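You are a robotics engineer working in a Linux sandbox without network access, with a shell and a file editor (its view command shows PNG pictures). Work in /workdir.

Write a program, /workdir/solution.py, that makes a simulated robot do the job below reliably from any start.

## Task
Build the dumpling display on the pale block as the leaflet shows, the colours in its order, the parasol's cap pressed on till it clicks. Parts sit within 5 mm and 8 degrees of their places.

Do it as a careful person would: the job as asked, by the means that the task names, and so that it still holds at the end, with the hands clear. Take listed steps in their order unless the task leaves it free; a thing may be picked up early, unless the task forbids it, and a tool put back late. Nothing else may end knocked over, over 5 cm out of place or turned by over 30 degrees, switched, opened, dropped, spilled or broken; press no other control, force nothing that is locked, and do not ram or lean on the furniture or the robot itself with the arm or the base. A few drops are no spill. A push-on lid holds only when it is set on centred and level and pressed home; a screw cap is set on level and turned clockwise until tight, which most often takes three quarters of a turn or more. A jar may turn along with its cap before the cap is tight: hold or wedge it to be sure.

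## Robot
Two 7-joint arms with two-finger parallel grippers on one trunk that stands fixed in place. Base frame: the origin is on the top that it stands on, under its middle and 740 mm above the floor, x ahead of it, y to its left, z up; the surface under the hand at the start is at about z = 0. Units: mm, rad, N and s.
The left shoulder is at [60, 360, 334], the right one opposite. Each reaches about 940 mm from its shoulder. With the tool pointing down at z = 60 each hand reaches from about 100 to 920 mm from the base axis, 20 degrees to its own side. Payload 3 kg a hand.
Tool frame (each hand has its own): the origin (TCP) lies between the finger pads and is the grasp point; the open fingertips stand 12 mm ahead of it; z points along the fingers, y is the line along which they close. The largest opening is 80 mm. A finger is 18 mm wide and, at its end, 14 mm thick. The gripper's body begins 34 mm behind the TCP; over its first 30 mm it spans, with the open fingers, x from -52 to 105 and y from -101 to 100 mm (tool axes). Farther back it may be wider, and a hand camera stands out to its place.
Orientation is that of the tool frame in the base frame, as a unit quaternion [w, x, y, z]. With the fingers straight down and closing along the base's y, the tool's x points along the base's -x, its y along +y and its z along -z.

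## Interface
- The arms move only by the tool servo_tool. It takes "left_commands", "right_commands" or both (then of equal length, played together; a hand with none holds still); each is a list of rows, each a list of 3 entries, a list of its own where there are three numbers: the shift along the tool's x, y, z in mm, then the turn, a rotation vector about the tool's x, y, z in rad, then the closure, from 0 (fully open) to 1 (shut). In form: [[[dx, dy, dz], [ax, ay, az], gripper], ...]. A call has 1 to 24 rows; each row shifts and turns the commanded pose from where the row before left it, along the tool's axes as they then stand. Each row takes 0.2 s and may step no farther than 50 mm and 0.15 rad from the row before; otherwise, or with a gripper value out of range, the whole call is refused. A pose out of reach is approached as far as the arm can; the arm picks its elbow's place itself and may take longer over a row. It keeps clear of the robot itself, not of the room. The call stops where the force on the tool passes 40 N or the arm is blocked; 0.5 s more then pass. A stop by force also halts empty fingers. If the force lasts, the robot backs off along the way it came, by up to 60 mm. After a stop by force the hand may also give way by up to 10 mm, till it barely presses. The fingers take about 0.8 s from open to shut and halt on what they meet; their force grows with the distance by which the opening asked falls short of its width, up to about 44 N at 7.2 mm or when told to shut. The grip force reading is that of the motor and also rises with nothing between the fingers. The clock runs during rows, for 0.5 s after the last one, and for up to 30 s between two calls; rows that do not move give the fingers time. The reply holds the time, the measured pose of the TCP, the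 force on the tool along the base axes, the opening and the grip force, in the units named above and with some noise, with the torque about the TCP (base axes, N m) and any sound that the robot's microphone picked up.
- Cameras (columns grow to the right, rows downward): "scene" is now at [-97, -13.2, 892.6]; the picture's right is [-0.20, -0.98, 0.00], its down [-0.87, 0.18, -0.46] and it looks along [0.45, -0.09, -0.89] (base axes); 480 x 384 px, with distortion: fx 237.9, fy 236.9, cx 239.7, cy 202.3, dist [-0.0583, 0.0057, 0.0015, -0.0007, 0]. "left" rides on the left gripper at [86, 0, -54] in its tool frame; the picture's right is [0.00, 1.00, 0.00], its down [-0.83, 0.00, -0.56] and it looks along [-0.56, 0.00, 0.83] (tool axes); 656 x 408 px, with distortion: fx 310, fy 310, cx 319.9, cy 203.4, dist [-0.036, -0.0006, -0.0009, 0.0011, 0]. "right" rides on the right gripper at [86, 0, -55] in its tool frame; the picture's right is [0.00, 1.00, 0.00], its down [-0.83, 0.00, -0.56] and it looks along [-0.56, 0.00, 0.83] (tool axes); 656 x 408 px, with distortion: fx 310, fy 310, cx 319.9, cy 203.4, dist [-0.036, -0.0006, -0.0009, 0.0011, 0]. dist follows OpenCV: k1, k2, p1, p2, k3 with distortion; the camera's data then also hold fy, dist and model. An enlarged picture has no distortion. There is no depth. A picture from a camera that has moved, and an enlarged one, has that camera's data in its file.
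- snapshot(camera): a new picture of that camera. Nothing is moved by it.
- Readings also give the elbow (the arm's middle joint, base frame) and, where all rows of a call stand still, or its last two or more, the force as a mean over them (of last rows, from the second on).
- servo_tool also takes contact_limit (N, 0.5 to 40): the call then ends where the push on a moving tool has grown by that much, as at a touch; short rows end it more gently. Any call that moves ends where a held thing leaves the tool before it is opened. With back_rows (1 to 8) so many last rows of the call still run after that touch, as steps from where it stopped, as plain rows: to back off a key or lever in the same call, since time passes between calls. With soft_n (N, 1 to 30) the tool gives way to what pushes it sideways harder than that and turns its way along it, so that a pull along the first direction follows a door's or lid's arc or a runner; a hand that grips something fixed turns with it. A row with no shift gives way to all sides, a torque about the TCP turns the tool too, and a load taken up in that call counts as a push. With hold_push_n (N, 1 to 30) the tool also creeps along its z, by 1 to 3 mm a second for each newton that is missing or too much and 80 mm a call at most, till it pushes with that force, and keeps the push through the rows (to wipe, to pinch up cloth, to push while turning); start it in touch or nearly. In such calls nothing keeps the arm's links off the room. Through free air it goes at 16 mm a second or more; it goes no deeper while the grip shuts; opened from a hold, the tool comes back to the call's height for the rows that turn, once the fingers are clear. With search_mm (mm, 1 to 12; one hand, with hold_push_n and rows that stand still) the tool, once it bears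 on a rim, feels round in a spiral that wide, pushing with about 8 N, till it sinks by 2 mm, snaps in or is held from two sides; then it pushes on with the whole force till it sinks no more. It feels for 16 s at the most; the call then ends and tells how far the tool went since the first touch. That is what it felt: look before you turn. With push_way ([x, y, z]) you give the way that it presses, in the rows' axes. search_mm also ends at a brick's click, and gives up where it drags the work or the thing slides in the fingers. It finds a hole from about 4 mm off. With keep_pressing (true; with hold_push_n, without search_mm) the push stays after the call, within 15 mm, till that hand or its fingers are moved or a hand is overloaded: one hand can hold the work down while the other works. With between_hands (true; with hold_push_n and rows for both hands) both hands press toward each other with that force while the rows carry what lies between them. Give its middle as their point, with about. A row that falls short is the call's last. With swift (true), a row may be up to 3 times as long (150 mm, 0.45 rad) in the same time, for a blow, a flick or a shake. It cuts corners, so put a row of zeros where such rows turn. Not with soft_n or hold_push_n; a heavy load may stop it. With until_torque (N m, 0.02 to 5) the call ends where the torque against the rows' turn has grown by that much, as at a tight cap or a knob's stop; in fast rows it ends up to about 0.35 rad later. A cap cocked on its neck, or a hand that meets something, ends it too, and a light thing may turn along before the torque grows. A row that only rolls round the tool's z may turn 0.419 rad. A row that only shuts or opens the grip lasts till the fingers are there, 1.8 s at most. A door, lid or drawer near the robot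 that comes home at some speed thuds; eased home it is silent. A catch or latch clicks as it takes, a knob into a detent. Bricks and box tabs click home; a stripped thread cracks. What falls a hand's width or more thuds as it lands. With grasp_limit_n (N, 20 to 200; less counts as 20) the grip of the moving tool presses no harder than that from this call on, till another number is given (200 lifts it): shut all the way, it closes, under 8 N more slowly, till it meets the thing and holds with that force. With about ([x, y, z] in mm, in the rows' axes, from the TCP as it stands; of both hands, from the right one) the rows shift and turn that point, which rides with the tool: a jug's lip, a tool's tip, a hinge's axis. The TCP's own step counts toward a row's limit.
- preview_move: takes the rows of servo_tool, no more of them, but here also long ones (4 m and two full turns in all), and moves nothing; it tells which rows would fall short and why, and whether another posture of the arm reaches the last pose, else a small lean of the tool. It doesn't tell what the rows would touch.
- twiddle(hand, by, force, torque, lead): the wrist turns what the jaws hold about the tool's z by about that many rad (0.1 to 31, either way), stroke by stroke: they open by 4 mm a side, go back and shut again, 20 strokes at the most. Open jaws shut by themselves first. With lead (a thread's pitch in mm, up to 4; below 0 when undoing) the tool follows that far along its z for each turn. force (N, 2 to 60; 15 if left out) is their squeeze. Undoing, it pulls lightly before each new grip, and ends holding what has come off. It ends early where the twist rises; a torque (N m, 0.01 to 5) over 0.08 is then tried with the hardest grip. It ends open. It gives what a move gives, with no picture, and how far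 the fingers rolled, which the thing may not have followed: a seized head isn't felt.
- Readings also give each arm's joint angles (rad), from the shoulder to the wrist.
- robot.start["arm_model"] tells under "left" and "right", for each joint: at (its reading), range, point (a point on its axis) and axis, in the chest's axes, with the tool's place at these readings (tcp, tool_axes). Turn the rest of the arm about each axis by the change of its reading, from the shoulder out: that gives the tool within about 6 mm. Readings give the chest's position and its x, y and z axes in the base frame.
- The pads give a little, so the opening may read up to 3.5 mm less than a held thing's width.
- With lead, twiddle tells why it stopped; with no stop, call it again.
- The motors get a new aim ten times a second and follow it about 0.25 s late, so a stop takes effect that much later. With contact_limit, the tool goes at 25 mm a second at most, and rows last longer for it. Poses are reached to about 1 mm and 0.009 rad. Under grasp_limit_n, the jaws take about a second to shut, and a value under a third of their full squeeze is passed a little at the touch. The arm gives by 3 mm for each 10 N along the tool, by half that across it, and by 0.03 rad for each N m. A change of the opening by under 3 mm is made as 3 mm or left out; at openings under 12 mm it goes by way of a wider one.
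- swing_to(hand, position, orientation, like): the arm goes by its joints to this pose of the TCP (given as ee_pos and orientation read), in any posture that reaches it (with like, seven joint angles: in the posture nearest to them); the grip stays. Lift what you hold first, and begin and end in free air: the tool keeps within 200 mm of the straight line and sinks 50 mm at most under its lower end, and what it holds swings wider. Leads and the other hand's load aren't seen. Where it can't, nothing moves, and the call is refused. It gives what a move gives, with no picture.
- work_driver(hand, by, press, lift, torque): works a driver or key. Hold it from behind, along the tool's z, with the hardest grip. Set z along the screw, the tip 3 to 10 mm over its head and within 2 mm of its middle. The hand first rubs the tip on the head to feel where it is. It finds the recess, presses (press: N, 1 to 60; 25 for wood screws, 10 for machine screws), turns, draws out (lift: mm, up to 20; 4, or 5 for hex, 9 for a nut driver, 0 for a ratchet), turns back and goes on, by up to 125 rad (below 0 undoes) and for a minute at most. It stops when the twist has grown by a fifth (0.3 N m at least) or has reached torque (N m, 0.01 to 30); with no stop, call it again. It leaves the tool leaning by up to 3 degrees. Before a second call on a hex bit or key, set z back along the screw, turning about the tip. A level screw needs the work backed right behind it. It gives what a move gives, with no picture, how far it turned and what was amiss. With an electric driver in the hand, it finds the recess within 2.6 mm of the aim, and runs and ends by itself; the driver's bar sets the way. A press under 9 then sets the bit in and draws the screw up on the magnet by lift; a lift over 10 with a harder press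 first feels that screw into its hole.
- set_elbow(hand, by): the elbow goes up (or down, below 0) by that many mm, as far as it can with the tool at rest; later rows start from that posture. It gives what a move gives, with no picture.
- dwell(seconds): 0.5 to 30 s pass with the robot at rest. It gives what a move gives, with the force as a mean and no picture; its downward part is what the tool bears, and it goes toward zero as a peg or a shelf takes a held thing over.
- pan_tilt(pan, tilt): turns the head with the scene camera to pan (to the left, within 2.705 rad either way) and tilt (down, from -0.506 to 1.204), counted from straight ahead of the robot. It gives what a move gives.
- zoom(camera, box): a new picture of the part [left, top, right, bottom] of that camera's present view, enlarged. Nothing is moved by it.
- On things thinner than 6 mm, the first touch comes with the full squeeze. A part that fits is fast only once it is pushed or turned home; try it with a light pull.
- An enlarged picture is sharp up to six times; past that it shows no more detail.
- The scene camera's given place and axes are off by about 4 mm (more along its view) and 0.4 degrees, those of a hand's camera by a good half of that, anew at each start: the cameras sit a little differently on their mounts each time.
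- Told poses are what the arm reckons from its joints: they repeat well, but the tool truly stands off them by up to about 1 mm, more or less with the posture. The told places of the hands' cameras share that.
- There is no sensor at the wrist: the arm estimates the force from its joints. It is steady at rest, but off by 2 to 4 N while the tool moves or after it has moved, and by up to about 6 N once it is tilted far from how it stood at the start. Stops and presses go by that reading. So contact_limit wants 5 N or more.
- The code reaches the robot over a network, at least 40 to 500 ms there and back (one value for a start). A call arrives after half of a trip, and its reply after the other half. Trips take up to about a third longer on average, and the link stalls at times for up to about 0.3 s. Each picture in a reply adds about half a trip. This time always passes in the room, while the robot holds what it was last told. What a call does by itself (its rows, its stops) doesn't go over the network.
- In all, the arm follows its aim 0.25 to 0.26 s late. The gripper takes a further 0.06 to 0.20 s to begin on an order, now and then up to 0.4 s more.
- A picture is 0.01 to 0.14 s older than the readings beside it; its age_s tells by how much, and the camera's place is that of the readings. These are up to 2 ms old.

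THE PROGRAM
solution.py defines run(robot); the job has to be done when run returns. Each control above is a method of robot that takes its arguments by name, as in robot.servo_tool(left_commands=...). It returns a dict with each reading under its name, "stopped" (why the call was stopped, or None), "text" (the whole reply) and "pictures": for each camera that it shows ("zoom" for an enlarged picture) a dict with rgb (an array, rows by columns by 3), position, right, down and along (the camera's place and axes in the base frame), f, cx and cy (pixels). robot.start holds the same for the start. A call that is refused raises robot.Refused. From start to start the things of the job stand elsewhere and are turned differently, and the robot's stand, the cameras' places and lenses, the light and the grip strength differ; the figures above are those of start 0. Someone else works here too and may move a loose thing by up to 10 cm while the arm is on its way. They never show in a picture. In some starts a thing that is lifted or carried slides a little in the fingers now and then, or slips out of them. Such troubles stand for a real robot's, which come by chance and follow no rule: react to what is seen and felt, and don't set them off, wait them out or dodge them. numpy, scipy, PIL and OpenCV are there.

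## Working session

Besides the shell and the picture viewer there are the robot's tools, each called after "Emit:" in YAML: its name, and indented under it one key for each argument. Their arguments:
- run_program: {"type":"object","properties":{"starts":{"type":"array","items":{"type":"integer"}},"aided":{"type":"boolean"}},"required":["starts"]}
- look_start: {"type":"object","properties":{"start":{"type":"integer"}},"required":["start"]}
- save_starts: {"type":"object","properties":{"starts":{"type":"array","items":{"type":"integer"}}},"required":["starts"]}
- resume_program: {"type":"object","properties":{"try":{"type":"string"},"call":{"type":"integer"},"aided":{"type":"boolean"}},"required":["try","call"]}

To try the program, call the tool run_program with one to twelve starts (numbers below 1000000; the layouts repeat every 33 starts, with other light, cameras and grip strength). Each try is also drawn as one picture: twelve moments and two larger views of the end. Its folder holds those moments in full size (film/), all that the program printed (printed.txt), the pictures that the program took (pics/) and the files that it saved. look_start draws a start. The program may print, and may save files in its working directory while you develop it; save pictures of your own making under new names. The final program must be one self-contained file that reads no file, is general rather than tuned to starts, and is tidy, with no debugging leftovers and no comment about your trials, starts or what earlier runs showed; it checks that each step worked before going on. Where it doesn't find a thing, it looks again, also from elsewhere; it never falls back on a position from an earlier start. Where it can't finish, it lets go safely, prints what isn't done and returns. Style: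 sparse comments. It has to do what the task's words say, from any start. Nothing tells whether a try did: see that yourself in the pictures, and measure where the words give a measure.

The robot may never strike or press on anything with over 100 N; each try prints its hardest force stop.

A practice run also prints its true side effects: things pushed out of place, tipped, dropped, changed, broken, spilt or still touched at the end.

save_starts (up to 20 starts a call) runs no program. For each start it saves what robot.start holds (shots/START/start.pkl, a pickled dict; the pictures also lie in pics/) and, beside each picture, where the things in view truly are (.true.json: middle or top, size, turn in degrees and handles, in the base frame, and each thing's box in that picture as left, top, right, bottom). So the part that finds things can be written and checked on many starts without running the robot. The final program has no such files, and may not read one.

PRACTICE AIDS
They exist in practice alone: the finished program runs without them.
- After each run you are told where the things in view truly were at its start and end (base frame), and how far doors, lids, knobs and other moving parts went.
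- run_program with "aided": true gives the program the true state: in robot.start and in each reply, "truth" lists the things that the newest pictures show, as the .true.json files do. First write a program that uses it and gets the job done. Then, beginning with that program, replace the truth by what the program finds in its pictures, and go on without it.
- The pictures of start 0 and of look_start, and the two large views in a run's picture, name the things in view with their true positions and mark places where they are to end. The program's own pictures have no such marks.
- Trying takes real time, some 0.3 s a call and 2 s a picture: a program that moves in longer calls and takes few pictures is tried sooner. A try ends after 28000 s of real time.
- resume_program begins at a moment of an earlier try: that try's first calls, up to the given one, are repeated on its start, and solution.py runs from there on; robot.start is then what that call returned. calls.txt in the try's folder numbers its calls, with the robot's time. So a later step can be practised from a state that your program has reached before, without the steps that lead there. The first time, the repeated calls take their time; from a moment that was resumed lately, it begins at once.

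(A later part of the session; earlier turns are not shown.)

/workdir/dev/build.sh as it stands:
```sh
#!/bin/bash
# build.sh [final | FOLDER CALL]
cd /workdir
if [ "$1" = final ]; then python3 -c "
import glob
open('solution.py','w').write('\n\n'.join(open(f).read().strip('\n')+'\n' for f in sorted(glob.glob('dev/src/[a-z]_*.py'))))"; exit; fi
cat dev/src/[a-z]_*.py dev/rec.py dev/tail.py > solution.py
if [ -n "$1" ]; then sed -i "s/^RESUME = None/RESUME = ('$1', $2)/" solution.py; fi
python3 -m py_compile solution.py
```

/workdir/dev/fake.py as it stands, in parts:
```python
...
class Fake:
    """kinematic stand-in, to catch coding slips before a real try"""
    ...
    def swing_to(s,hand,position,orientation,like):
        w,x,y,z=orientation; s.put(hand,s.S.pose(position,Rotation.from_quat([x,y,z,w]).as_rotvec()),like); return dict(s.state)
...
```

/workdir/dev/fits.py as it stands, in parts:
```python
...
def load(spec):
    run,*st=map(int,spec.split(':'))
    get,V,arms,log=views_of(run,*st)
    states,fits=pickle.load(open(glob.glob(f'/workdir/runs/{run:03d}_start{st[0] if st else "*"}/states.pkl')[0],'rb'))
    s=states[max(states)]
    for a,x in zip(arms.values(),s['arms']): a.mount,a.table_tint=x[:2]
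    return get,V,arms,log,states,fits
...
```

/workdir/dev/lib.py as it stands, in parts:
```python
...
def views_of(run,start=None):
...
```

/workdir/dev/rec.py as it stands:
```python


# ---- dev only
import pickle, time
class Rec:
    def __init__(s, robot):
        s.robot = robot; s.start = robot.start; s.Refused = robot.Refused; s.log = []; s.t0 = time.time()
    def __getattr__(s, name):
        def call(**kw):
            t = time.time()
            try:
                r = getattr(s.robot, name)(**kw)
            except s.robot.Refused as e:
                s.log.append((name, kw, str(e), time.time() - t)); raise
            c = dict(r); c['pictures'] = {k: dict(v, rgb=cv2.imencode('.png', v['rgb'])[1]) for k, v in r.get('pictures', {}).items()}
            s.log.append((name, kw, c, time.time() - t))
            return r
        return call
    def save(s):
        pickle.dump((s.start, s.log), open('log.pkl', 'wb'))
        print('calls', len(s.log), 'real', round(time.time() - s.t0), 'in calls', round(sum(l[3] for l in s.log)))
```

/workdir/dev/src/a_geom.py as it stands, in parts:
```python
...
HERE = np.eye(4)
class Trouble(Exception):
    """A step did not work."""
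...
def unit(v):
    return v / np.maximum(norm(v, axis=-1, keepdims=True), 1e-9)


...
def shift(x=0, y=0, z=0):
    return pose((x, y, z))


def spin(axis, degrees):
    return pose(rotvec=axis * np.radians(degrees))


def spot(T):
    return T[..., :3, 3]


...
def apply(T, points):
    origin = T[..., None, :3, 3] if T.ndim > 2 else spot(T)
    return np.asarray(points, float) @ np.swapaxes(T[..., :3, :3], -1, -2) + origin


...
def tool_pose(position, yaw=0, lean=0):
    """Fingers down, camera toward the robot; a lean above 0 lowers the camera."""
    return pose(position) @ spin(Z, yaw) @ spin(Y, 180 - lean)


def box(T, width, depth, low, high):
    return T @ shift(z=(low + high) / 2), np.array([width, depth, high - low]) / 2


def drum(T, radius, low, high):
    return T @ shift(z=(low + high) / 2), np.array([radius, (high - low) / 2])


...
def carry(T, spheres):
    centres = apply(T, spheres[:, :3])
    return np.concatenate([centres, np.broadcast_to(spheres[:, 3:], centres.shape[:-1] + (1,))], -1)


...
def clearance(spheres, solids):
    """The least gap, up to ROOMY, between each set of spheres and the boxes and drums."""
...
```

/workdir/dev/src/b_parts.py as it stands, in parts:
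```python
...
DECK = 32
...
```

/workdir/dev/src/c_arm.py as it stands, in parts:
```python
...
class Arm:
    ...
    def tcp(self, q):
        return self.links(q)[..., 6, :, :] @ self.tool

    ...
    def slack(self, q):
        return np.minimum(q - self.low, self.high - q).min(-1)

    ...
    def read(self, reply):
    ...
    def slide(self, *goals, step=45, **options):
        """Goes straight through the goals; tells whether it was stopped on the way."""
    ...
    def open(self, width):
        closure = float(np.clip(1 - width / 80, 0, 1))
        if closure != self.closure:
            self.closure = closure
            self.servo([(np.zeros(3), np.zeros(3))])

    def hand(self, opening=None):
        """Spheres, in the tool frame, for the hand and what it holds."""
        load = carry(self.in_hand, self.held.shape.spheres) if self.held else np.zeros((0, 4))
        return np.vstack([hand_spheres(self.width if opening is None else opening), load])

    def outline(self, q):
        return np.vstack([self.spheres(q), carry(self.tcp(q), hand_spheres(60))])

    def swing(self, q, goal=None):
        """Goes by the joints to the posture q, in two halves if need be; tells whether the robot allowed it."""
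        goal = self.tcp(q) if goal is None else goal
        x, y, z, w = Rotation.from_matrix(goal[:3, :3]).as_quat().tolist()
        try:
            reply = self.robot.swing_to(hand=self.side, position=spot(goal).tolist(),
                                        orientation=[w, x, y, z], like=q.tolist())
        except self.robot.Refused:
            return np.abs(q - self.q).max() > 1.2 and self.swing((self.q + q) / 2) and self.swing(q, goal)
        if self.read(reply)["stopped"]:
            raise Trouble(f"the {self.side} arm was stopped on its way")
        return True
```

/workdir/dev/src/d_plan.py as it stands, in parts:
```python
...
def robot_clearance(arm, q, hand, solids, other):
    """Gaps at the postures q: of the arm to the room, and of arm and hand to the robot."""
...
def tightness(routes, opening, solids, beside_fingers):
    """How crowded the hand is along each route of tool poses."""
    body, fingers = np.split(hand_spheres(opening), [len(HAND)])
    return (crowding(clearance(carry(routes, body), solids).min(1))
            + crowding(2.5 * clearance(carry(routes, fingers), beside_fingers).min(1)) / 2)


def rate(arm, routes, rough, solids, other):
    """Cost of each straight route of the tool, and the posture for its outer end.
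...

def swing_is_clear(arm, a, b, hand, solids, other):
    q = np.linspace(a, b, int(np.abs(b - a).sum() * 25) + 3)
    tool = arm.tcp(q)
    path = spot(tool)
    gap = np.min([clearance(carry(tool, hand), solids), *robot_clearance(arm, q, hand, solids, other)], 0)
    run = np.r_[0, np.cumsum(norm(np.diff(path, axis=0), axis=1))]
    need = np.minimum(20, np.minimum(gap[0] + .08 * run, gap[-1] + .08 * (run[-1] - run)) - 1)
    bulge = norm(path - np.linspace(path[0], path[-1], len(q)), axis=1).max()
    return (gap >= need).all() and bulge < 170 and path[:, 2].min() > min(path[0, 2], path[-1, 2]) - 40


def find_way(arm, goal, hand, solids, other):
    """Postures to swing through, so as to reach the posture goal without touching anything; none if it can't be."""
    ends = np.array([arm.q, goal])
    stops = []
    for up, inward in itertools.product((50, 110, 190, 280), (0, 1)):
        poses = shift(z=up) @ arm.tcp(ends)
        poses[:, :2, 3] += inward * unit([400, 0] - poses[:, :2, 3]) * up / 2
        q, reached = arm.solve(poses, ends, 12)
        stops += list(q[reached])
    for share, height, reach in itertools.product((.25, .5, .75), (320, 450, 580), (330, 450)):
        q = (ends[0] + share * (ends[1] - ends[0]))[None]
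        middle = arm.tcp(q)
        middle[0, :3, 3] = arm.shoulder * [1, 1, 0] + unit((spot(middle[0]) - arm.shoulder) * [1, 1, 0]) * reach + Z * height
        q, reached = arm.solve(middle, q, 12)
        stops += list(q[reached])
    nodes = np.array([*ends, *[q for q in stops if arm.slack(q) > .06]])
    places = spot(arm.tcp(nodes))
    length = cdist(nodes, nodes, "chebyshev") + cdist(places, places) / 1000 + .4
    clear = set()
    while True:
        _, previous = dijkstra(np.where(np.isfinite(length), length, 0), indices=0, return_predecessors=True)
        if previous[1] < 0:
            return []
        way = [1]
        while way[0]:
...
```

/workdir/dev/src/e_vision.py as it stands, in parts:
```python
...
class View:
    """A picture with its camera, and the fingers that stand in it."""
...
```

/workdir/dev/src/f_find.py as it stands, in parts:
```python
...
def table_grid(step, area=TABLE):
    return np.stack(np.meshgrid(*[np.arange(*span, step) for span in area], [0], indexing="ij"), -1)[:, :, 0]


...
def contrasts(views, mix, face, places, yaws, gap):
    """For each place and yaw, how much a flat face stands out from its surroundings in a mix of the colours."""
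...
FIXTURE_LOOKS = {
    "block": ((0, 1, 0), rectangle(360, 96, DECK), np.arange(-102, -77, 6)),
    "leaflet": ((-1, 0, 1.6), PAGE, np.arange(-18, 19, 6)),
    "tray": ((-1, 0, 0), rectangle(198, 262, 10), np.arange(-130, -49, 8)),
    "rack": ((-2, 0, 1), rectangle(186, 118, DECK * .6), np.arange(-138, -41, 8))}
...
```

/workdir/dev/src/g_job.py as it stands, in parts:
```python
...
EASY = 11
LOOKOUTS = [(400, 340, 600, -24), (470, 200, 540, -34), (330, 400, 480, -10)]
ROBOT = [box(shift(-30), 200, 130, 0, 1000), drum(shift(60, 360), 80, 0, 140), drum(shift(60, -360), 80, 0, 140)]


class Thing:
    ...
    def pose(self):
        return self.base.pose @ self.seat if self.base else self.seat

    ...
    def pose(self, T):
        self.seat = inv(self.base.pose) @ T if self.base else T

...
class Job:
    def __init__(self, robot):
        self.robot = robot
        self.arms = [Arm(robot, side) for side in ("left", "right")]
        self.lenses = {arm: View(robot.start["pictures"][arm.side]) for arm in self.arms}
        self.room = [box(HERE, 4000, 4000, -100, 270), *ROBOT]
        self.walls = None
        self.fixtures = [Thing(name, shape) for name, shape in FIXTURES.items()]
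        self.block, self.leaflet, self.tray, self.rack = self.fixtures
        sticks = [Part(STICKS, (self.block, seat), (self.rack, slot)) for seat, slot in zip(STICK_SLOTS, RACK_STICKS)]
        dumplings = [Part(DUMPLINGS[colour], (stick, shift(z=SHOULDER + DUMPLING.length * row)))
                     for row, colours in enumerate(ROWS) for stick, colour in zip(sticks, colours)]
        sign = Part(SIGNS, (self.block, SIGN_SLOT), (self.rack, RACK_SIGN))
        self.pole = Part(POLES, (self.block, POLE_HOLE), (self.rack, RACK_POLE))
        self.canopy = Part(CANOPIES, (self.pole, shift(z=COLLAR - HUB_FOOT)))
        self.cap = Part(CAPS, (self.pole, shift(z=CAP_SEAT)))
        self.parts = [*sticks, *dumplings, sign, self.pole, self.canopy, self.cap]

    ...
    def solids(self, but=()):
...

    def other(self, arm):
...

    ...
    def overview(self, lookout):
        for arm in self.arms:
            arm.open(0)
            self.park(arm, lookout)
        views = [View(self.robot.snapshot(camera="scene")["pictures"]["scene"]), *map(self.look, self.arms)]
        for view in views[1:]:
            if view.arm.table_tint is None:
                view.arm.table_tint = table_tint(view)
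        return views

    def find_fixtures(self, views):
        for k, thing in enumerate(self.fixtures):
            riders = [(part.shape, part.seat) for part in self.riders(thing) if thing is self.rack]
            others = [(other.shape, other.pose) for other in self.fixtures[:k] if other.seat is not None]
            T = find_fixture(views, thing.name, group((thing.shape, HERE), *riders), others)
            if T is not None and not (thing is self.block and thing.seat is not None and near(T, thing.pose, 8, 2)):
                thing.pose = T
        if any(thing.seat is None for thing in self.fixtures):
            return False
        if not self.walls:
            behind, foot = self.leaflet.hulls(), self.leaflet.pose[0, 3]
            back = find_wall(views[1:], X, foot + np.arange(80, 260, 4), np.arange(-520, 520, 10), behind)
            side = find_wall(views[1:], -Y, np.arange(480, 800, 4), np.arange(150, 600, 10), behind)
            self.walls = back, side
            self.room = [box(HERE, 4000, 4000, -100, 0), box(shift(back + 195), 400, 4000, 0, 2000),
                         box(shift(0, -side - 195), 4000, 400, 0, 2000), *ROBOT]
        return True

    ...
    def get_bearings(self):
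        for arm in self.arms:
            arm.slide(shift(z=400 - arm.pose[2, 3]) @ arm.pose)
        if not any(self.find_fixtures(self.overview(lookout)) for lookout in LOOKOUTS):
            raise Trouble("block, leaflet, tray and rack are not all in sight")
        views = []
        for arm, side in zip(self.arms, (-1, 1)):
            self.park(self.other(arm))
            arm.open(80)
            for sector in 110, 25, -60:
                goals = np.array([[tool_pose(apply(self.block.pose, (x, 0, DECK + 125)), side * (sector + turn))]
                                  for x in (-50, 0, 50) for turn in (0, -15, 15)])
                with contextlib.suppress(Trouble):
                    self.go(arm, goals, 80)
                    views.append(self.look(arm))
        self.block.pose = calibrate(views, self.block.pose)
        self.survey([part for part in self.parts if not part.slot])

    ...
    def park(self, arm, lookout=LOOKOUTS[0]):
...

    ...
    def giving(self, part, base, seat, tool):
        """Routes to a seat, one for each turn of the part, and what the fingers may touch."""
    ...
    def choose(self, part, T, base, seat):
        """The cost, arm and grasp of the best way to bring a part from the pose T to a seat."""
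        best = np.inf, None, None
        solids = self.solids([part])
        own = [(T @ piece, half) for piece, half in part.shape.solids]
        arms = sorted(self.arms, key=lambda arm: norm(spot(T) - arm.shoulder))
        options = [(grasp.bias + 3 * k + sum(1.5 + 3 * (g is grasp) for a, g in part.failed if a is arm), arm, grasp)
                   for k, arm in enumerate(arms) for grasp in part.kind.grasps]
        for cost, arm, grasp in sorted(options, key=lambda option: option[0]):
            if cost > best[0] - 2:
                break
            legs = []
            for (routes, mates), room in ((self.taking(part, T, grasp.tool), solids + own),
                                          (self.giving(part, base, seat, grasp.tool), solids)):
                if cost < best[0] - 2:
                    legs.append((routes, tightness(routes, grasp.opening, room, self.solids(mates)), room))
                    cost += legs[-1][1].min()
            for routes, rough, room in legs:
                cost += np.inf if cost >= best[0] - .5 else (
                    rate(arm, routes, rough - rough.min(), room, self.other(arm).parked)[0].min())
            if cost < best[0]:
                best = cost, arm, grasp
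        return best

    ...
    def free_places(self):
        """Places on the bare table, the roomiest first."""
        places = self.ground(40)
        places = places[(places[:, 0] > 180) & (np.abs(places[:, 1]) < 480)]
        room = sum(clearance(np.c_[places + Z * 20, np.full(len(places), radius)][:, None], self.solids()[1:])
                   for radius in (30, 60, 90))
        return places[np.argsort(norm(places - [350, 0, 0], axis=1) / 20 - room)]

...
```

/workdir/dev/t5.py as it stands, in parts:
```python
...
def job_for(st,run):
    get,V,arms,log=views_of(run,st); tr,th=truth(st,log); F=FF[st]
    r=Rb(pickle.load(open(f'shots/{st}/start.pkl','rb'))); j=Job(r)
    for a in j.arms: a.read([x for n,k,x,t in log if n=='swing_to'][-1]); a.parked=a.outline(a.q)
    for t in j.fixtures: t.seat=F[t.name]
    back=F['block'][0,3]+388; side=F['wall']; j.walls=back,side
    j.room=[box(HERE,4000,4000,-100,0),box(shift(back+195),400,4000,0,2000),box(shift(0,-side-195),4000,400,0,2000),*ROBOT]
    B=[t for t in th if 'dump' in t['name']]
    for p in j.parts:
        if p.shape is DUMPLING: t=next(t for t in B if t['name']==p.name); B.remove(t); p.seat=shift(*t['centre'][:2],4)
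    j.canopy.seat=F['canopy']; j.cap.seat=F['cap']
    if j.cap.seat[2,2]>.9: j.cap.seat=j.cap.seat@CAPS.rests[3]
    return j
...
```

View /tmp/o.png

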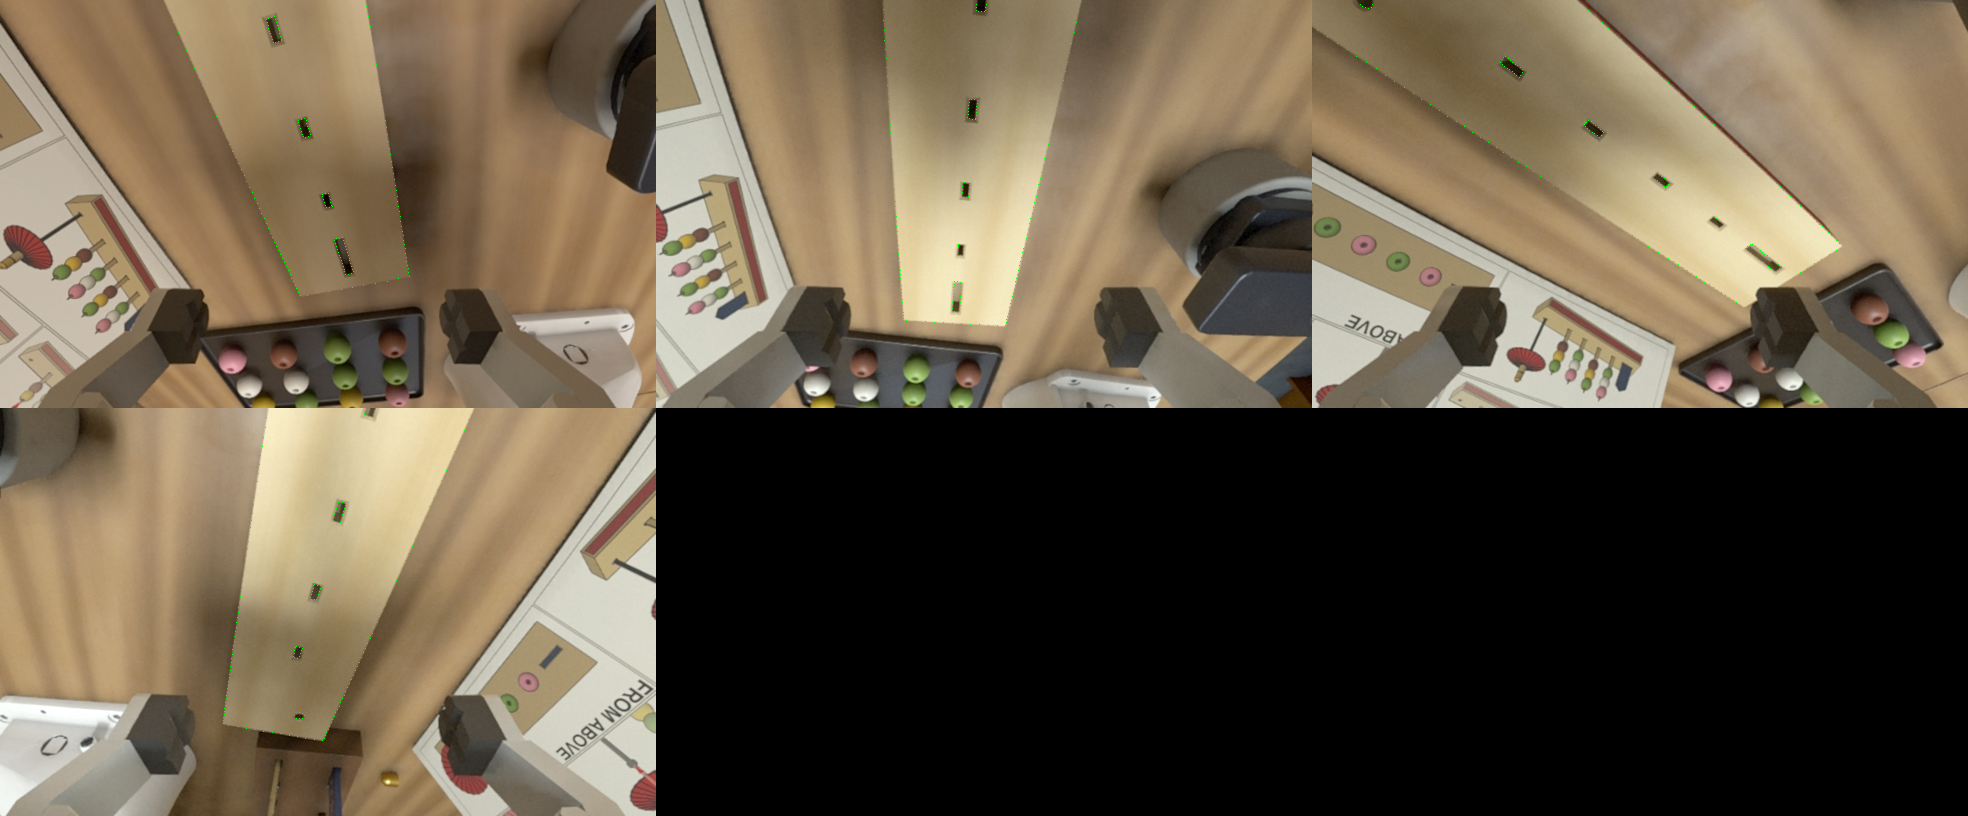

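```bash
cd /workdir; python3 - <<'EOF'
from dev.ed import *
rep(G,'''                goals = np.array([[tool_pose(apply(self.block.pose, (x, 0, DECK + 125)), side * (sector + turn))]
                                  for x in (-50, 0, 50) for turn in (0, -15, 15)])
''','''                goals = np.array([[pose(apply(self.block.pose, (x, 0, DECK))) @ spin(Y, tilt)
                                   @ tool_pose(Z * 125, side * (sector + turn))]
                                  for x in (-60, 0, 60) for turn in (0, -18, 18) for tilt in (0, 12, 24)])
''')
EOF
cat > /tmp/k2.py <<'EOF'
import sys; sys.path.insert(0,'/workdir')
from dev.t5 import *
for st in (11,17,5,4):
    j=job_for(st,15); print(st,end=' ')
    for arm,side in zip(j.arms,(-1,1)):
        for sector in 110,25,-60:
            ps=[(x,turn,tilt) for x in (-60,0,60) for turn in (0,-18,18) for tilt in (0,12,24)]
            g=np.array([[pose(apply(j.block.pose,(x,0,DECK)))@spin(Y,tilt)@tool_pose(Z*125,side*(sector+turn))] for x,turn,tilt in ps])
            c,q=rate(arm,g,tightness(g,80,j.solids(),j.solids()),j.solids(),j.other(arm).parked); i=c.argmin()
            print(ps[i],round(c[i],1),len(find_way(arm,q[i],arm.hand(),j.solids(),j.other(arm).parked)),end=' ')
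    print()
EOF
python3 - < /tmp/k2.py; dev/build.sh
```

```text
11 (60, -18, 24) 0.5 2 (60, -18, 24) 0.5 2 (-60, 18, 24) 0.5 2 (-60, -18, 24) 0.5 2 (0, 0, 24) 0.5 2 (-60, 18, 24) 0.5 2 
17 (60, -18, 24) 0.4 1 (-60, 0, 24) 0.4 1 (-60, 18, 24) 0.4 1 (-60, -18, 24) 0.4 1 (-60, 0, 24) 0.4 1 (60, 18, 24) 0.4 1 
5 (60, -18, 24) 0.4 1 (60, 0, 24) 0.4 1 (-60, 18, 24) 0.4 1 (-60, -18, 24) 0.4 1 (60, 0, 24) 0.4 1 (60, 18, 24) 0.4 1 
4 (60, -18, 24) 0.4 1 (60, 0, 24) 0.4 1 (-60, 18, 24) 0.4 1 (-60, -18, 24) 0.4 1 (-60, 0, 24) 0.4 1 (60, 18, 24) 0.4 1 
```

Emit:
run_program:
  starts: [11]

```text
start 11: the program ran to its end; ended at 30 s after 19 calls; force stops 1, the hardest at 40 N; side effects: none; picture: runs/018_start11/film.png
truly, at the start (base frame, mm): bamboo stick middle [221.0, -278.0, 85.0], turned -84.0 degrees; bamboo stick middle [226.0, -322.0, 85.0], turned -84.0 degrees; bamboo stick middle [231.0, -367.0, 85.0], turned -84.0 degrees; bamboo stick middle [236.0, -412.0, 85.0], turned -84.0 degrees; green dumpling middle [251.0, 248.0, 18.0], turned -94.0 degrees; white dumpling middle [379.0, 301.0, 18.0], turned -94.0 degrees; pink dumpling middle [199.0, 377.0, 18.0], turned -94.0 degrees; brown dumpling middle [312.0, 244.0, 18.0], turned -94.0 degrees; yellow dumpling middle [260.0, 372.0, 18.0], turned -94.0 degrees; green dumpling middle [322.0, 367.0, 18.0], turned -94.0 degrees; green dumpling middle [194.0, 315.0, 18.0], turned -94.0 degrees; white dumpling middle [317.0, 305.0, 18.0], turned -94.0 degrees; pink dumpling middle [374.0, 239.0, 18.0], turned -94.0 degrees; brown dumpling middle [189.0, 253.0, 18.0], turned -94.0 degrees; yellow dumpling middle [384.0, 362.0, 18.0], turned -94.0 degrees; green dumpling middle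 [256.0, 310.0, 18.0], turned -94.0 degrees
truly, at the end (base frame, mm): bamboo stick middle [221.0, -278.0, 85.0], turned -84.0 degrees; bamboo stick middle [226.0, -322.0, 85.0], turned -84.0 degrees; bamboo stick middle [231.0, -367.0, 85.0], turned -84.0 degrees; bamboo stick middle [236.0, -412.0, 85.0], turned -84.0 degrees; green dumpling middle [251.0, 248.0, 18.0], turned -94.0 degrees; white dumpling middle [379.0, 301.0, 18.0], turned -94.0 degrees; pink dumpling middle [199.0, 377.0, 18.0], turned -94.0 degrees; brown dumpling middle [312.0, 244.0, 18.0], turned -94.0 degrees; yellow dumpling middle [260.0, 372.0, 18.0], turned -94.0 degrees; green dumpling middle [322.0, 367.0, 18.0], turned -94.0 degrees; green dumpling middle [194.0, 315.0, 18.0], turned -94.0 degrees; white dumpling middle [317.0, 305.0, 18.0], turned -94.0 degrees; pink dumpling middle [374.0, 239.0, 18.0], turned -94.0 degrees; brown dumpling middle [189.0, 253.0, 18.0], turned -94.0 degrees; yellow dumpling middle [384.0, 362.0, 18.0], turned -94.0 degrees; green dumpling middle [256.0, 310.0, 18.0], turned -94.0 degrees
Stopped: the left arm was stopped on its way. Not done: stick, stick, stick, stick, green dumpling, brown dumpling, green dumpling, brown dumpling, white dumpling, yellow dumpling, white dumpling, yellow dumpling, pink dumpling, green dumpling, pink dumpling, green dumpling, sign, pole, canopy, cap
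calls 19 real 36 in calls 31
robot time 30
```

```bash
cd /workdir; cat runs/018_start11/trace.txt; cat > /tmp/k1.py <<'EOF'
import sys; sys.path.insert(0,'/workdir')
from dev.fits import *
get,V,arms,log=views_of(18)
for i,(n,k,r,t) in enumerate(log):
    if n=='swing_to':
        h=k['hand']; print(i+1,h,np.round(k['position']),np.round(k['like'],2), r if isinstance(r,str) else (r[h+'_ee_pos'],r[h+'_joint angles'],r[h+'_contact_force'],r['t'],r['stopped']))
        if not isinstance(r,str) and r['stopped']: print(r['text'])
EOF
python3 - < /tmp/k1.py
```

```text
9 10s  fixtures block [206.1 -42.5 -89.9] leaflet [476.7 -44.1  -0.1] tray [282.2 310.4 -94.5] rack [ 254.9 -339.4  -83.5] (np.float64(592.6647431139254), np.int64(648))
18 29s   !! swing the left arm was stopped on its way
18 29s   !! get_bearings the left arm was stopped on its way
19 30s   !! swing the left arm was stopped on its way
4 left [400. 340. 600.] [ 0.1  -0.29 -0.05  1.64  0.02  2.21  0.07] ([399.8, 340.1, 600.3], [0.058, -0.297, -0.012, 1.648, 0.023, 2.206, 0.056], [1.1, 0.1, -0.8], 6.2, None)
6 right [ 400. -340.  600.] [ 0.1  -0.29 -0.05  1.64  0.02  2.21  0.07] ([399.5, -340.4, 600.0], [0.122, -0.298, -0.061, 1.648, 0.012, 2.206, 0.07], [2.2, 2.8, -1.4], 10.0, None)
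11 left [321. 157. 450.] [ 0.55 -0.5  -0.03  2.24  0.22  1.75 -0.4 ] ([319.9, 157.0, 450.2], [0.539, -0.501, -0.023, 2.236, 0.223, 1.752, -0.401], [-0.9, 1.7, -0.6], 18.7, None)
12 left [ 257. -103.  146.] [ 1.08  0.26 -0.01  2.23  0.47  0.92 -0.87] ([256.6, -102.6, 146.1], [1.037, 0.265, 0.033, 2.227, 0.454, 0.916, -0.866], [-2.9, 3.2, 0.4], 20.8, None)
14 left [257.  17. 146.] [ 0.94  0.03 -0.01  2.56  0.45  0.86 -0.16] ([257.3, 17.7, 146.1], [0.998, 0.024, -0.059, 2.562, 0.445, 0.86, -0.152], [0.1, 3.9, -1.1], 23.2, None)
16 left [257.  17. 146.] [0.93 0.03 0.01 2.56 0.45 0.86 1.33] ([256.2, 17.6, 145.8], [0.983, 0.026, -0.042, 2.562, 0.452, 0.86, 1.323], [0.2, 2.1, 0.7], 26.6, None)
18 left [484. 208. 450.] [ 0.33 -0.09 -0.04  1.83  0.13  1.79  0.37] ([454.0, 139.0, 384.2], [0.464, -0.079, -0.04, 1.988, 0.188, 1.627, 0.543], [0.0, 0.7, 0.0], 29.1, 'stopped (left hand): the force on the tool passed its limit at 40 N (the readings are from after the stop); the commanded pose is now the measured one')
t: 29.1
left_ee_pos: [454.0, 139.0, 384.2]
left_orientation: [-0.217, -0.071, 0.974, 0.007]
left_contact_force: [0.0, 0.7, 0.0]
left_wrist_torque: [-0.09, 0.03, 0.08]
left_gripper_width: 80.0
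left_grip_force: 0.1
left_joint angles: [0.464, -0.079, -0.04, 1.988, 0.188, 1.627, 0.543]
left_elbow: [112.9, 337.0, 656.1]
right_ee_pos: [400.1, -340.3, 599.5]
right_orientation: [-0.207, -0.002, 0.978, 0.001]
right_contact_force: [-0.8, 1.8, 0.1]
right_wrist_torque: [-0.12, -0.11, -0.12]
right_gripper_width: 0.0
right_grip_force: 33.4
right_joint angles: [0.122, -0.295, -0.061, 1.646, 0.012, 2.206, 0.07]
right_elbow: [47.8, -366.8, 659.8]
the left wrist leant on something, up to 60 N
chest position: [0.1, 0.1, 334.1]
chest axes: [[1.0, 0.0001, 0.0], [-0.0001, 1.0, 0.0], [0.0, 0.0, 1.0]]
head pan, tilt: [-0.192, 1.148]
hardest press of base, trunk or arm so far: 47 N
stops so far: 1, the hardest at 40 N
stopped (left hand): the force on the tool passed its limit at 40 N (the readings are from after the stop); the commanded pose is now the measured one
19 left [474. 183. 450.] [ 0.37 -0.08 -0.04  1.82  0.15  1.8   0.43] ([452.5, 139.7, 384.3], [0.464, -0.079, -0.04, 1.988, 0.188, 1.635, 0.541], [2.3, 1.6, 0.0], 30.2, 'stopped (left hand): the arm was blocked (hand on something outside); the commanded pose is now the measured one')
t: 30.2
left_ee_pos: [452.5, 139.7, 384.3]
left_orientation: [-0.22, -0.07, 0.973, 0.008]
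left_contact_force: [2.3, 1.6, 0.0]
left_wrist_torque: [-0.2, 0.3, 0.11]
left_gripper_width: 80.0
left_grip_force: 0.0
left_joint angles: [0.464, -0.079, -0.04, 1.988, 0.188, 1.635, 0.541]
left_elbow: [113.0, 337.2, 654.9]
right_ee_pos: [400.0, -340.2, 599.7]
right_orientation: [-0.207, -0.002, 0.978, 0.001]
right_contact_force: [0.9, 2.2, 0.3]
right_wrist_torque: [-0.08, 0.03, -0.16]
right_gripper_width: 0.0
right_grip_force: 33.6
right_joint angles: [0.122, -0.295, -0.061, 1.644, 0.012, 2.208, 0.07]
right_elbow: [47.8, -366.8, 659.8]
the left wrist leant on something, up to 36 N
chest position: [0.0, 0.0, 334.1]
chest axes: [[1.0, 0.0, 0.0001], [0.0, 1.0, 0.0], [-0.0001, 0.0, 1.0]]
head pan, tilt: [-0.192, 1.148]
hardest press of base, trunk or arm so far: 47 N
stops so far: 2, the hardest at 40 N
stopped (left hand): the arm was blocked (hand on something outside); the commanded pose is now the measured one
```

View /workdir/runs/018_start11/film.png

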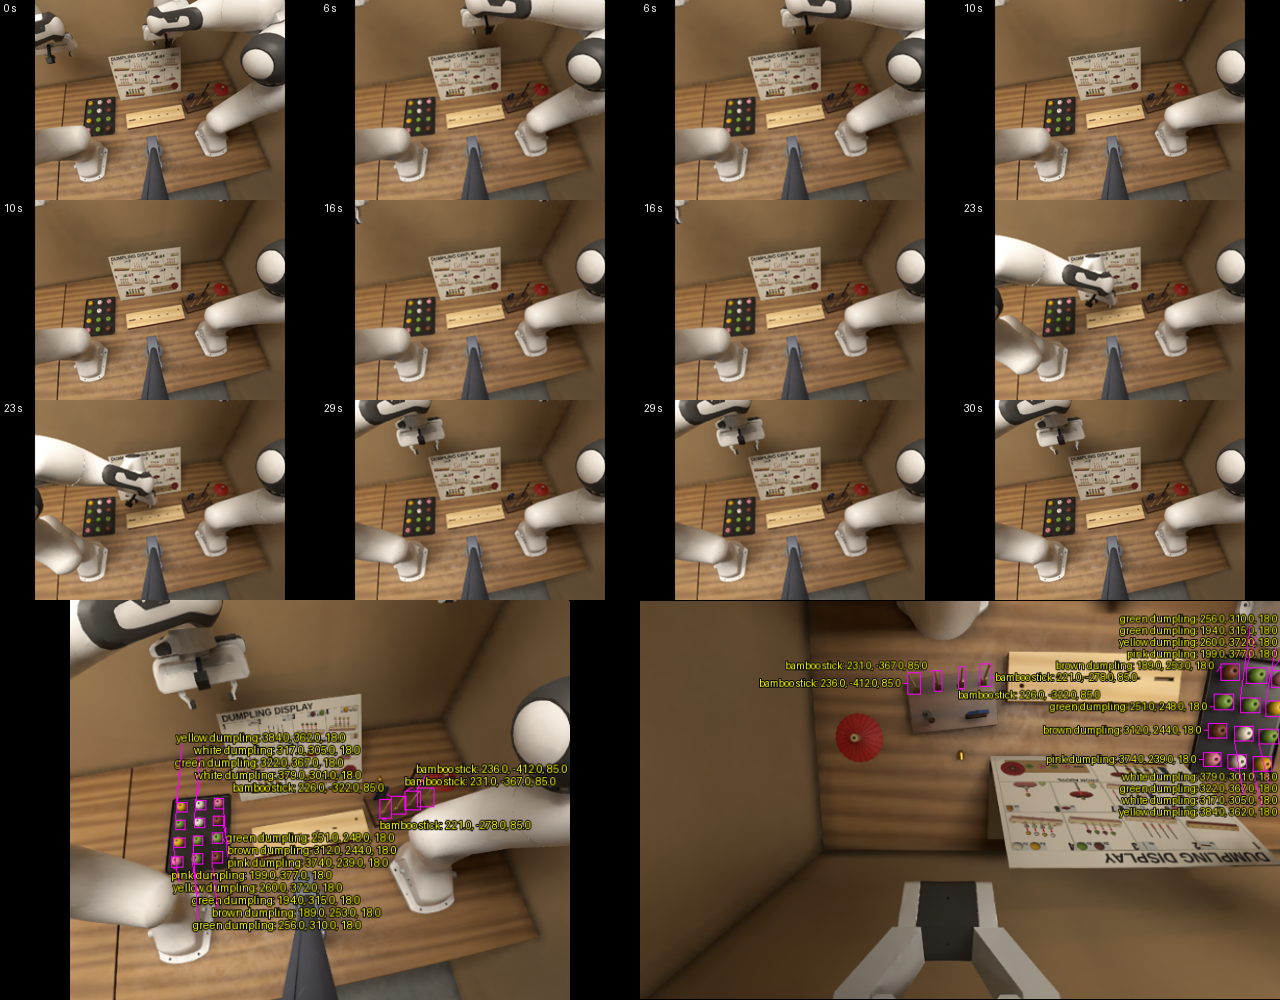

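```bash
cd /workdir; cat > /tmp/k3.py <<'EOF'
import sys; sys.path.insert(0,'/workdir')
from dev.t5 import *
j=job_for(11,15); a=j.arms[0]
for q in ([0.464,-0.079,-0.04,1.988,0.188,1.627,0.543],[0.33,-0.09,-0.04,1.83,0.13,1.79,0.37],[0.058, -0.297, -0.012, 1.648, 0.023, 2.206, 0.056]):
    s=a.outline(np.array(q)); i=(s[:,0]+s[:,3]).argmax(); print(s[i],s[i,0]+s[i,3], 'ymax',(s[:,1]+s[:,3]).max())
print({st:(round(F['block'][0,3]+388),F['wall']) for st,F in FF.items()})
import json
for st in range(33):
    try: s=pickle.load(open(f'shots/{st}/start.pkl','rb'))
    except: continue
    th=[t for f in glob.glob(f'shots/{st}/pics/*.true.json') for t in json.load(open(f))['things'] if 'leaflet' in t['name']]
    print(st,s['left_ee_pos'],s['right_ee_pos'],th[0]['centre'] if th else None)
EOF
python3 - < /tmp/k3.py
```

```text
[555.24 142.77 602.27  48.  ] 603.2357506757838 ymax 480.7896384028825
[578.32 207.99 670.04  48.  ] 626.3230535367957 ymax 484.31258604758796
[496.57 340.54 819.39  48.  ] 544.5707050362414 ymax 487.872527962774
{0: (747, np.int64(700)), 1: (746, np.int64(552)), 2: (751, np.int64(696)), 4: (745, np.int64(596)), 5: (698, np.int64(652)), 8: (749, np.int64(692)), 10: (748, np.int64(696)), 11: (594, np.int64(648)), 14: (749, np.int64(692)), 17: (699, np.int64(548)), 20: (743, np.int64(600)), 26: (744, np.int64(544)), 28: (750, np.int64(596)), 30: (751, np.int64(544))}
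0 [541.7, 218.9, 312.5] [466.3, -298.5, 284.0] None
1 [438.3, 338.0, 326.6] [613.4, 14.9, 332.4] None
2 [648.0, 255.9, 314.1] [486.5, -248.0, 337.2] None
3 [591.1, 259.0, 339.4] [579.6, -343.2, 300.6] None
4 [575.8, 334.6, 263.1] [468.7, -126.4, 250.5] None
5 [483.1, 282.9, 274.4] [592.3, -154.3, 275.9] None
6 [511.1, 206.5, 311.4] [588.0, -190.0, 337.0] None
7 [515.5, 431.7, 287.3] [555.3, -82.9, 348.4] None
8 [593.2, 147.6, 299.3] [626.1, -278.8, 324.3] [597.0, -92.0, 133.0]
9 [553.8, 315.2, 253.1] [545.4, -139.1, 270.0] None
10 [560.1, 194.6, 329.6] [584.4, -267.5, 325.2] None
11 [505.9, 378.6, 342.7] [515.4, -148.7, 323.5] None
12 [529.6, 352.1, 307.5] [611.4, -141.7, 336.2] None
13 [528.8, 305.6, 249.3] [673.8, -177.1, 300.0] None
14 [533.0, 194.2, 313.7] [549.6, -313.6, 266.6] None
15 [477.7, 212.8, 353.2] [562.6, -295.2, 333.3] None
16 [642.0, 264.2, 259.3] [531.0, -228.0, 316.2] None
17 [502.8, 444.6, 277.5] [592.6, -75.8, 277.7] [569.0, 55.0, 133.0]
18 [469.5, 390.4, 299.8] [523.3, -104.2, 350.0] None
19 [498.3, 354.8, 288.2] [548.2, -109.6, 277.2] None
20 [551.0, 306.1, 260.1] [676.7, -117.5, 298.2] None
21 [505.4, 326.6, 345.1] [496.6, -158.0, 303.7] None
22 [476.1, 393.5, 348.0] [556.8, -57.3, 304.6] [624.0, 115.0, 133.0]
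23 [590.3, 140.9, 282.5] [482.5, -218.1, 299.2] None
24 [609.2, 254.6, 270.8] [511.5, -267.2, 271.7] None
25 [535.5, 164.8, 278.6] [493.8, -218.5, 269.0] None
26 [551.1, 384.1, 251.1] [555.5, -71.4, 267.7] None
27 [446.1, 381.3, 348.3] [533.9, -38.0, 288.1] None
28 [568.9, 392.0, 354.2] [522.3, -116.4, 322.4] None
29 [482.2, 276.2, 289.0] [533.0, -79.0, 324.8] None
30 [504.2, 444.5, 333.3] [524.4, -16.4, 307.0] [621.0, 36.0, 133.0]
31 [484.6, 280.3, 261.9] [515.3, -150.3, 352.7] None
32 [559.9, 198.1, 256.2] [501.7, -254.9, 319.3] None
```

```bash
cd /workdir; python3 - <<'EOF'
import pickle
print(sorted([(pickle.load(open(f'shots/{st}/start.pkl','rb'))['head pan, tilt'][::-1],st) for st in range(33)])[::-1])
from dev.ed import *
sub(D,'def swing_is_clear(','def find_way(','''def swing_is_clear(arm, a, b, hand, solids, other):
    """Whether all keeps 20 mm away on the way from the posture a to b, less only near a tight end."""
    q = np.linspace(a, b, int(np.abs(b - a).sum() * 25) + 3)
    path, gap = spot(arm.tcp(q)), least_gap(arm, q, hand, solids, other)
    run = np.r_[0, np.cumsum(norm(np.diff(path, axis=0), axis=1))]
    need = np.minimum(20, np.minimum(gap[0] + .08 * run, max(gap[-1], 2) + .08 * (run[-1] - run)) - 1)
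    bulge = norm(path - np.linspace(path[0], path[-1], len(q)), axis=1).max()
    return (gap >= need).all() and bulge < 170 and path[:, 2].min() > min(path[0, 2], path[-1, 2]) - 40


''')
rep(D,'def swing_is_clear(','''def least_gap(arm, q, hand, solids, other):
    return np.min([clearance(carry(arm.tcp(q), hand), solids), *robot_clearance(arm, q, hand, solids, other)], 0)


def swing_is_clear(''')
rep(D,'''    nodes = np.array([*ends, *[q for q in stops if arm.slack(q) > .06]])
''','''    stops = np.array([*stops, goal])
    nodes = np.vstack([ends, stops[(arm.slack(stops) > .06) & (least_gap(arm, stops, hand, solids, other) > 22)]])
''')
rep(D,'''    for share, height, reach in itertools.product((.25, .5, .75), (320, 450, 580), (330, 450)):''','''    for share, height, reach in itertools.product((.25, .5, .75), (320, 450, 580), (270, 360, 450)):''')
rep(D,'''        poses[:, :2, 3] += inward * unit([400, 0] - poses[:, :2, 3]) * up / 2''','''        poses[:, :2, 3] += inward * unit([340, 0] - poses[:, :2, 3]) * up / 2''')
sub(C,'    def swing(self','',
'''    def swing_call(self, q, goal):
        x, y, z, w = Rotation.from_matrix(goal[:3, :3]).as_quat().tolist()
        return self.read(self.robot.swing_to(hand=self.side, position=spot(goal).tolist(),
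                                             orientation=[w, x, y, z], like=q.tolist()))

    def swing(self, q, goal=None):
        """Goes by the joints to the posture q, in two halves if need be; tells whether the robot allowed it."""
        goal, origin = self.tcp(q) if goal is None else goal, (self.q, self.pose)
        try:
            stopped = self.swing_call(q, goal)["stopped"]
        except self.robot.Refused:
            return np.abs(q - self.q).max() > 1.2 and self.swing((self.q + q) / 2) and self.swing(q, goal)
        if stopped:
            with contextlib.suppress(self.robot.Refused):
                self.swing_call(*origin)
            raise Trouble(f"the {self.side} arm was stopped on its way")
        return True
''')
rep(G,'LOOKOUTS = [(400, 340, 600, -24), (470, 200, 540, -34), (330, 400, 480, -10)]','LOOKOUTS = [(400, 340, 600, -24), (380, 190, 520, -28), (360, 400, 480, -10)]')
rep(G,'''ROBOT = [box(shift(-30), 200, 130, 0, 1000), drum(shift(60, 360), 80, 0, 140), drum(shift(60, -360), 80, 0, 140)]
''','''

def room(back, side, floor=0):
    """The table, the walls ahead and to the right, and the robot's mast and feet."""
    return [box(HERE, 4000, 4000, -100, floor), box(shift(back + 192), 400, 4000, 0, 2000),
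            box(shift(0, -side - 192), 4000, 400, 0, 2000), box(shift(-30), 200, 130, 0, 1000),
            drum(shift(60, 360), 80, 0, 140), drum(shift(60, -360), 80, 0, 140)]
''')
rep(G,'self.room = [box(HERE, 4000, 4000, -100, 270), *ROBOT]','self.room = room(580, 535, floor=268)  # the least there is, until the walls are seen')
rep(G,'''            self.walls = back, side
            self.room = [box(HERE, 4000, 4000, -100, 0), box(shift(back + 195), 400, 4000, 0, 2000),
                         box(shift(0, -side - 195), 4000, 400, 0, 2000), *ROBOT]
''','''            self.walls, self.room = (back, side), room(back, side)
''')
rep(G,'''            arm.open(0)
            self.park(arm, lookout)
''','''            arm.open(0)
            with contextlib.suppress(*[Trouble] * (lookout != LOOKOUTS[0])):
                self.park(arm, lookout)
''')
rep(G,'''        room = sum(clearance(''','''        space = sum(clearance(''')
rep(G,'''                   for radius in (30, 60, 90))
        return places[np.argsort(norm(places - [350, 0, 0], axis=1) / 20 - room)]''','''                    for radius in (30, 60, 90))
        return places[np.argsort(norm(places - [350, 0, 0], axis=1) / 20 - space)]''')
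rep(G,'''(routes, mates), room in ((''','''(routes, mates), around in ((''')
rep(G,'''                                          (self.giving(part, base, seat, grasp.tool), solids)):''','''                                            (self.giving(part, base, seat, grasp.tool), solids)):''')
rep(G,'''tightness(routes, grasp.opening, room, self.solids(mates)), room))''','''tightness(routes, grasp.opening, around, self.solids(mates)), around))''')
rep(G,'''for routes, rough, room in legs:''','''for routes, rough, around in legs:''')
rep(G,'''rough - rough.min(), room, self''','''rough - rough.min(), around, self''')
rep('/workdir/dev/t5.py',"j.room=[box(HERE,4000,4000,-100,0),box(shift(back+195),400,4000,0,2000),box(shift(0,-side-195),4000,400,0,2000),*ROBOT]","j.room=room(back,side)")
EOF
cat > /tmp/k4.py <<'EOF'
import sys; sys.path.insert(0,'/workdir')
import dev.lib as S
from dev.lib import *
from dev.fake import Fake
for st in range(33):
    f=Fake(S,pickle.load(open(f'shots/{st}/start.pkl','rb'))); n=[]; sw=f.swing_to
    def swing(**k): n.append(np.round(k['position']).astype(int).tolist()); return sw(**k)
    f.swing_to=swing
    j=Job(f)
    for a in j.arms: a.slide(shift(z=400-a.pose[2,3])@a.pose)
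    out=[]
    for L in LOOKOUTS:
        for a in j.arms:
            n.clear()
            try: j.park(a,L); out.append(n[:-1])
            except Trouble as e: out.append('X')
    print(st,out)
EOF
python3 - < /tmp/k4.py
```

```text
[([1.185, 0.138], 17), ([1.169, 0.065], 30), ([1.169, -0.012], 31), ([1.162, -0.098], 5), ([1.148, -0.192], 11), ([1.143, -0.065], 12), ([1.134, 0.061], 26), ([1.133, 0.021], 18), ([1.124, -0.211], 25), ([1.119, -0.089], 24), ([1.117, -0.108], 6), ([1.115, -0.059], 21), ([1.112, -0.07], 13), ([1.094, -0.22], 14), ([1.091, -0.206], 0), ([1.089, -0.096], 2), ([1.089, -0.099], 32), ([1.087, -0.054], 20), ([1.084, 0.049], 29), ([1.084, -0.143], 10), ([1.082, 0.009], 7), ([1.08, -0.049], 28), ([1.079, -0.133], 16), ([1.077, 0.012], 19), ([1.077, -0.042], 4), ([1.077, -0.251], 8), ([1.075, -0.052], 22), ([1.063, -0.15], 3), ([1.058, -0.22], 9), ([1.056, -0.017], 1), ([1.056, -0.227], 15), ([1.051, 0.201], 27), ([1.016, -0.293], 23)]
0 [[[417, 317, 580]], [], [], [], [], []]
1 [[], [[413, -289, 580]], [], [], [], []]
2 [[], [[418, -318, 580]], [], [], [], []]
3 [[], [], [], [], [], []]
4 [[], [[414, -296, 580]], [], [], [], []]
5 [[[418, 326, 580]], [], [], [], [], []]
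6 [[[413, 288, 580]], [], [], [], [], []]
7 [[[420, 376, 580]], [[405, -258, 580]], [], [], [], []]
8 [[], [], [], [], [], []]
9 [[], [[409, -272, 580]], [], [], [], []]
10 [[[417, 314, 580]], [], [], [], [], []]
11 [[[420, 366, 580]], [[409, -270, 580]], [], [], [], []]
12 [[[420, 346, 580]], [], [], [], [], []]
13 [[[419, 327, 580]], [], [], [], [], []]
14 [[[413, 287, 580]], [], [], [], [], []]
15 [[[416, 310, 580]], [], [], [], [], []]
16 [[], [[415, -298, 580]], [], [], [], []]
17 [[[417, 405, 450]], [[415, -299, 580]], [], [], [], []]
18 [[], [[405, -258, 580]], [], [], [], []]
19 [[[420, 346, 580]], [[407, -264, 580]], [], [], [], []]
20 [[], [], [], [], [], []]
21 [[[419, 335, 580]], [[406, -261, 580]], [], [], [], []]
22 [[[468, 370, 450]], [[403, -251, 580]], [], [], [], []]
23 [[], [[416, -310, 580]], [], [], [], []]
24 [[], [[417, -311, 580]], [], [], [], []]
25 [[[410, 278, 580]], [[411, -282, 580]], [], [], [], []]
26 [[[420, 348, 580]], [[404, -255, 580]], [], [], [], []]
27 [[], [[400, -243, 580]], [], [], [], []]
28 [[], [[406, -262, 580]], [], [], [], []]
29 [[[418, 324, 580]], [[404, -253, 580]], [], [], [], []]
30 [[[417, 405, 450]], [[398, -236, 580]], [], [], [], []]
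31 [[[418, 323, 580]], [[409, -271, 580]], [], [], [], []]
32 [[[417, 315, 580]], [[416, -304, 580]], [], [], [], []]
```

```bash
cd /workdir; python3 - <<'EOF'
from dev.ed import *
rep(G,'''            with contextlib.suppress(*[Trouble] * (lookout != LOOKOUTS[0])):
                self.park(arm, lookout)
''','''            self.park(arm, lookout)
''')
EOF
cat > /tmp/k5.py <<'EOF'
import sys; sys.path.insert(0,'/workdir')
from dev.lib import *
for st in range(33):
    s=pickle.load(open(f'shots/{st}/start.pkl','rb')); v=View(s['pictures']['scene'])
    mix,face,yaws=FIXTURE_LOOKS['block']; P=table_grid(10,((120,460),(-250,250))).reshape(-1,3)
    m=contrasts([v],mix,face,P,[-90],10)[:,0]; print(st,P[m.argmax()][:2],round(m.max(),1),end=' | ')
EOF
python3 - < /tmp/k5.py; dev/build.sh
```

```text
0 [ 360 -100] 1.3 | 1 [360  60] 1.3 | 2 [360 -90] 1.3 | 3 [360 -90] 1.3 | 4 [360   0] 1.3 | 5 [330 -40] 1.3 | 6 [360 -50] 1.3 | 7 [360  60] 1.3 | 8 [370 -90] 1.3 | 9 [310 -40] 1.3 | 10 [ 370 -100] 1.3 | 11 [210 -40] 1.3 | 12 [360   0] 1.3 | 13 [370  10] 1.3 | 14 [360 -90] 1.3 | 15 [360 -90] 1.3 | 16 [360 -90] 1.3 | 17 [310  60] 1.3 | 18 [360  10] 1.3 | 19 [350  10] 1.3 | 20 [370  20] 1.3 | 21 [360  10] 1.3 | 22 [350  60] 1.3 | 23 [370 -90] 1.3 | 24 [ 370 -100] 1.3 | 25 [360 -90] 1.3 | 26 [360  60] 1.3 | 27 [370  60] 1.3 | 28 [360  10] 1.3 | 29 [370  10] 1.4 | 30 [370  60] 1.3 | 31 [310 -50] 1.3 | 32 [370 -80] 1.3 | 
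```

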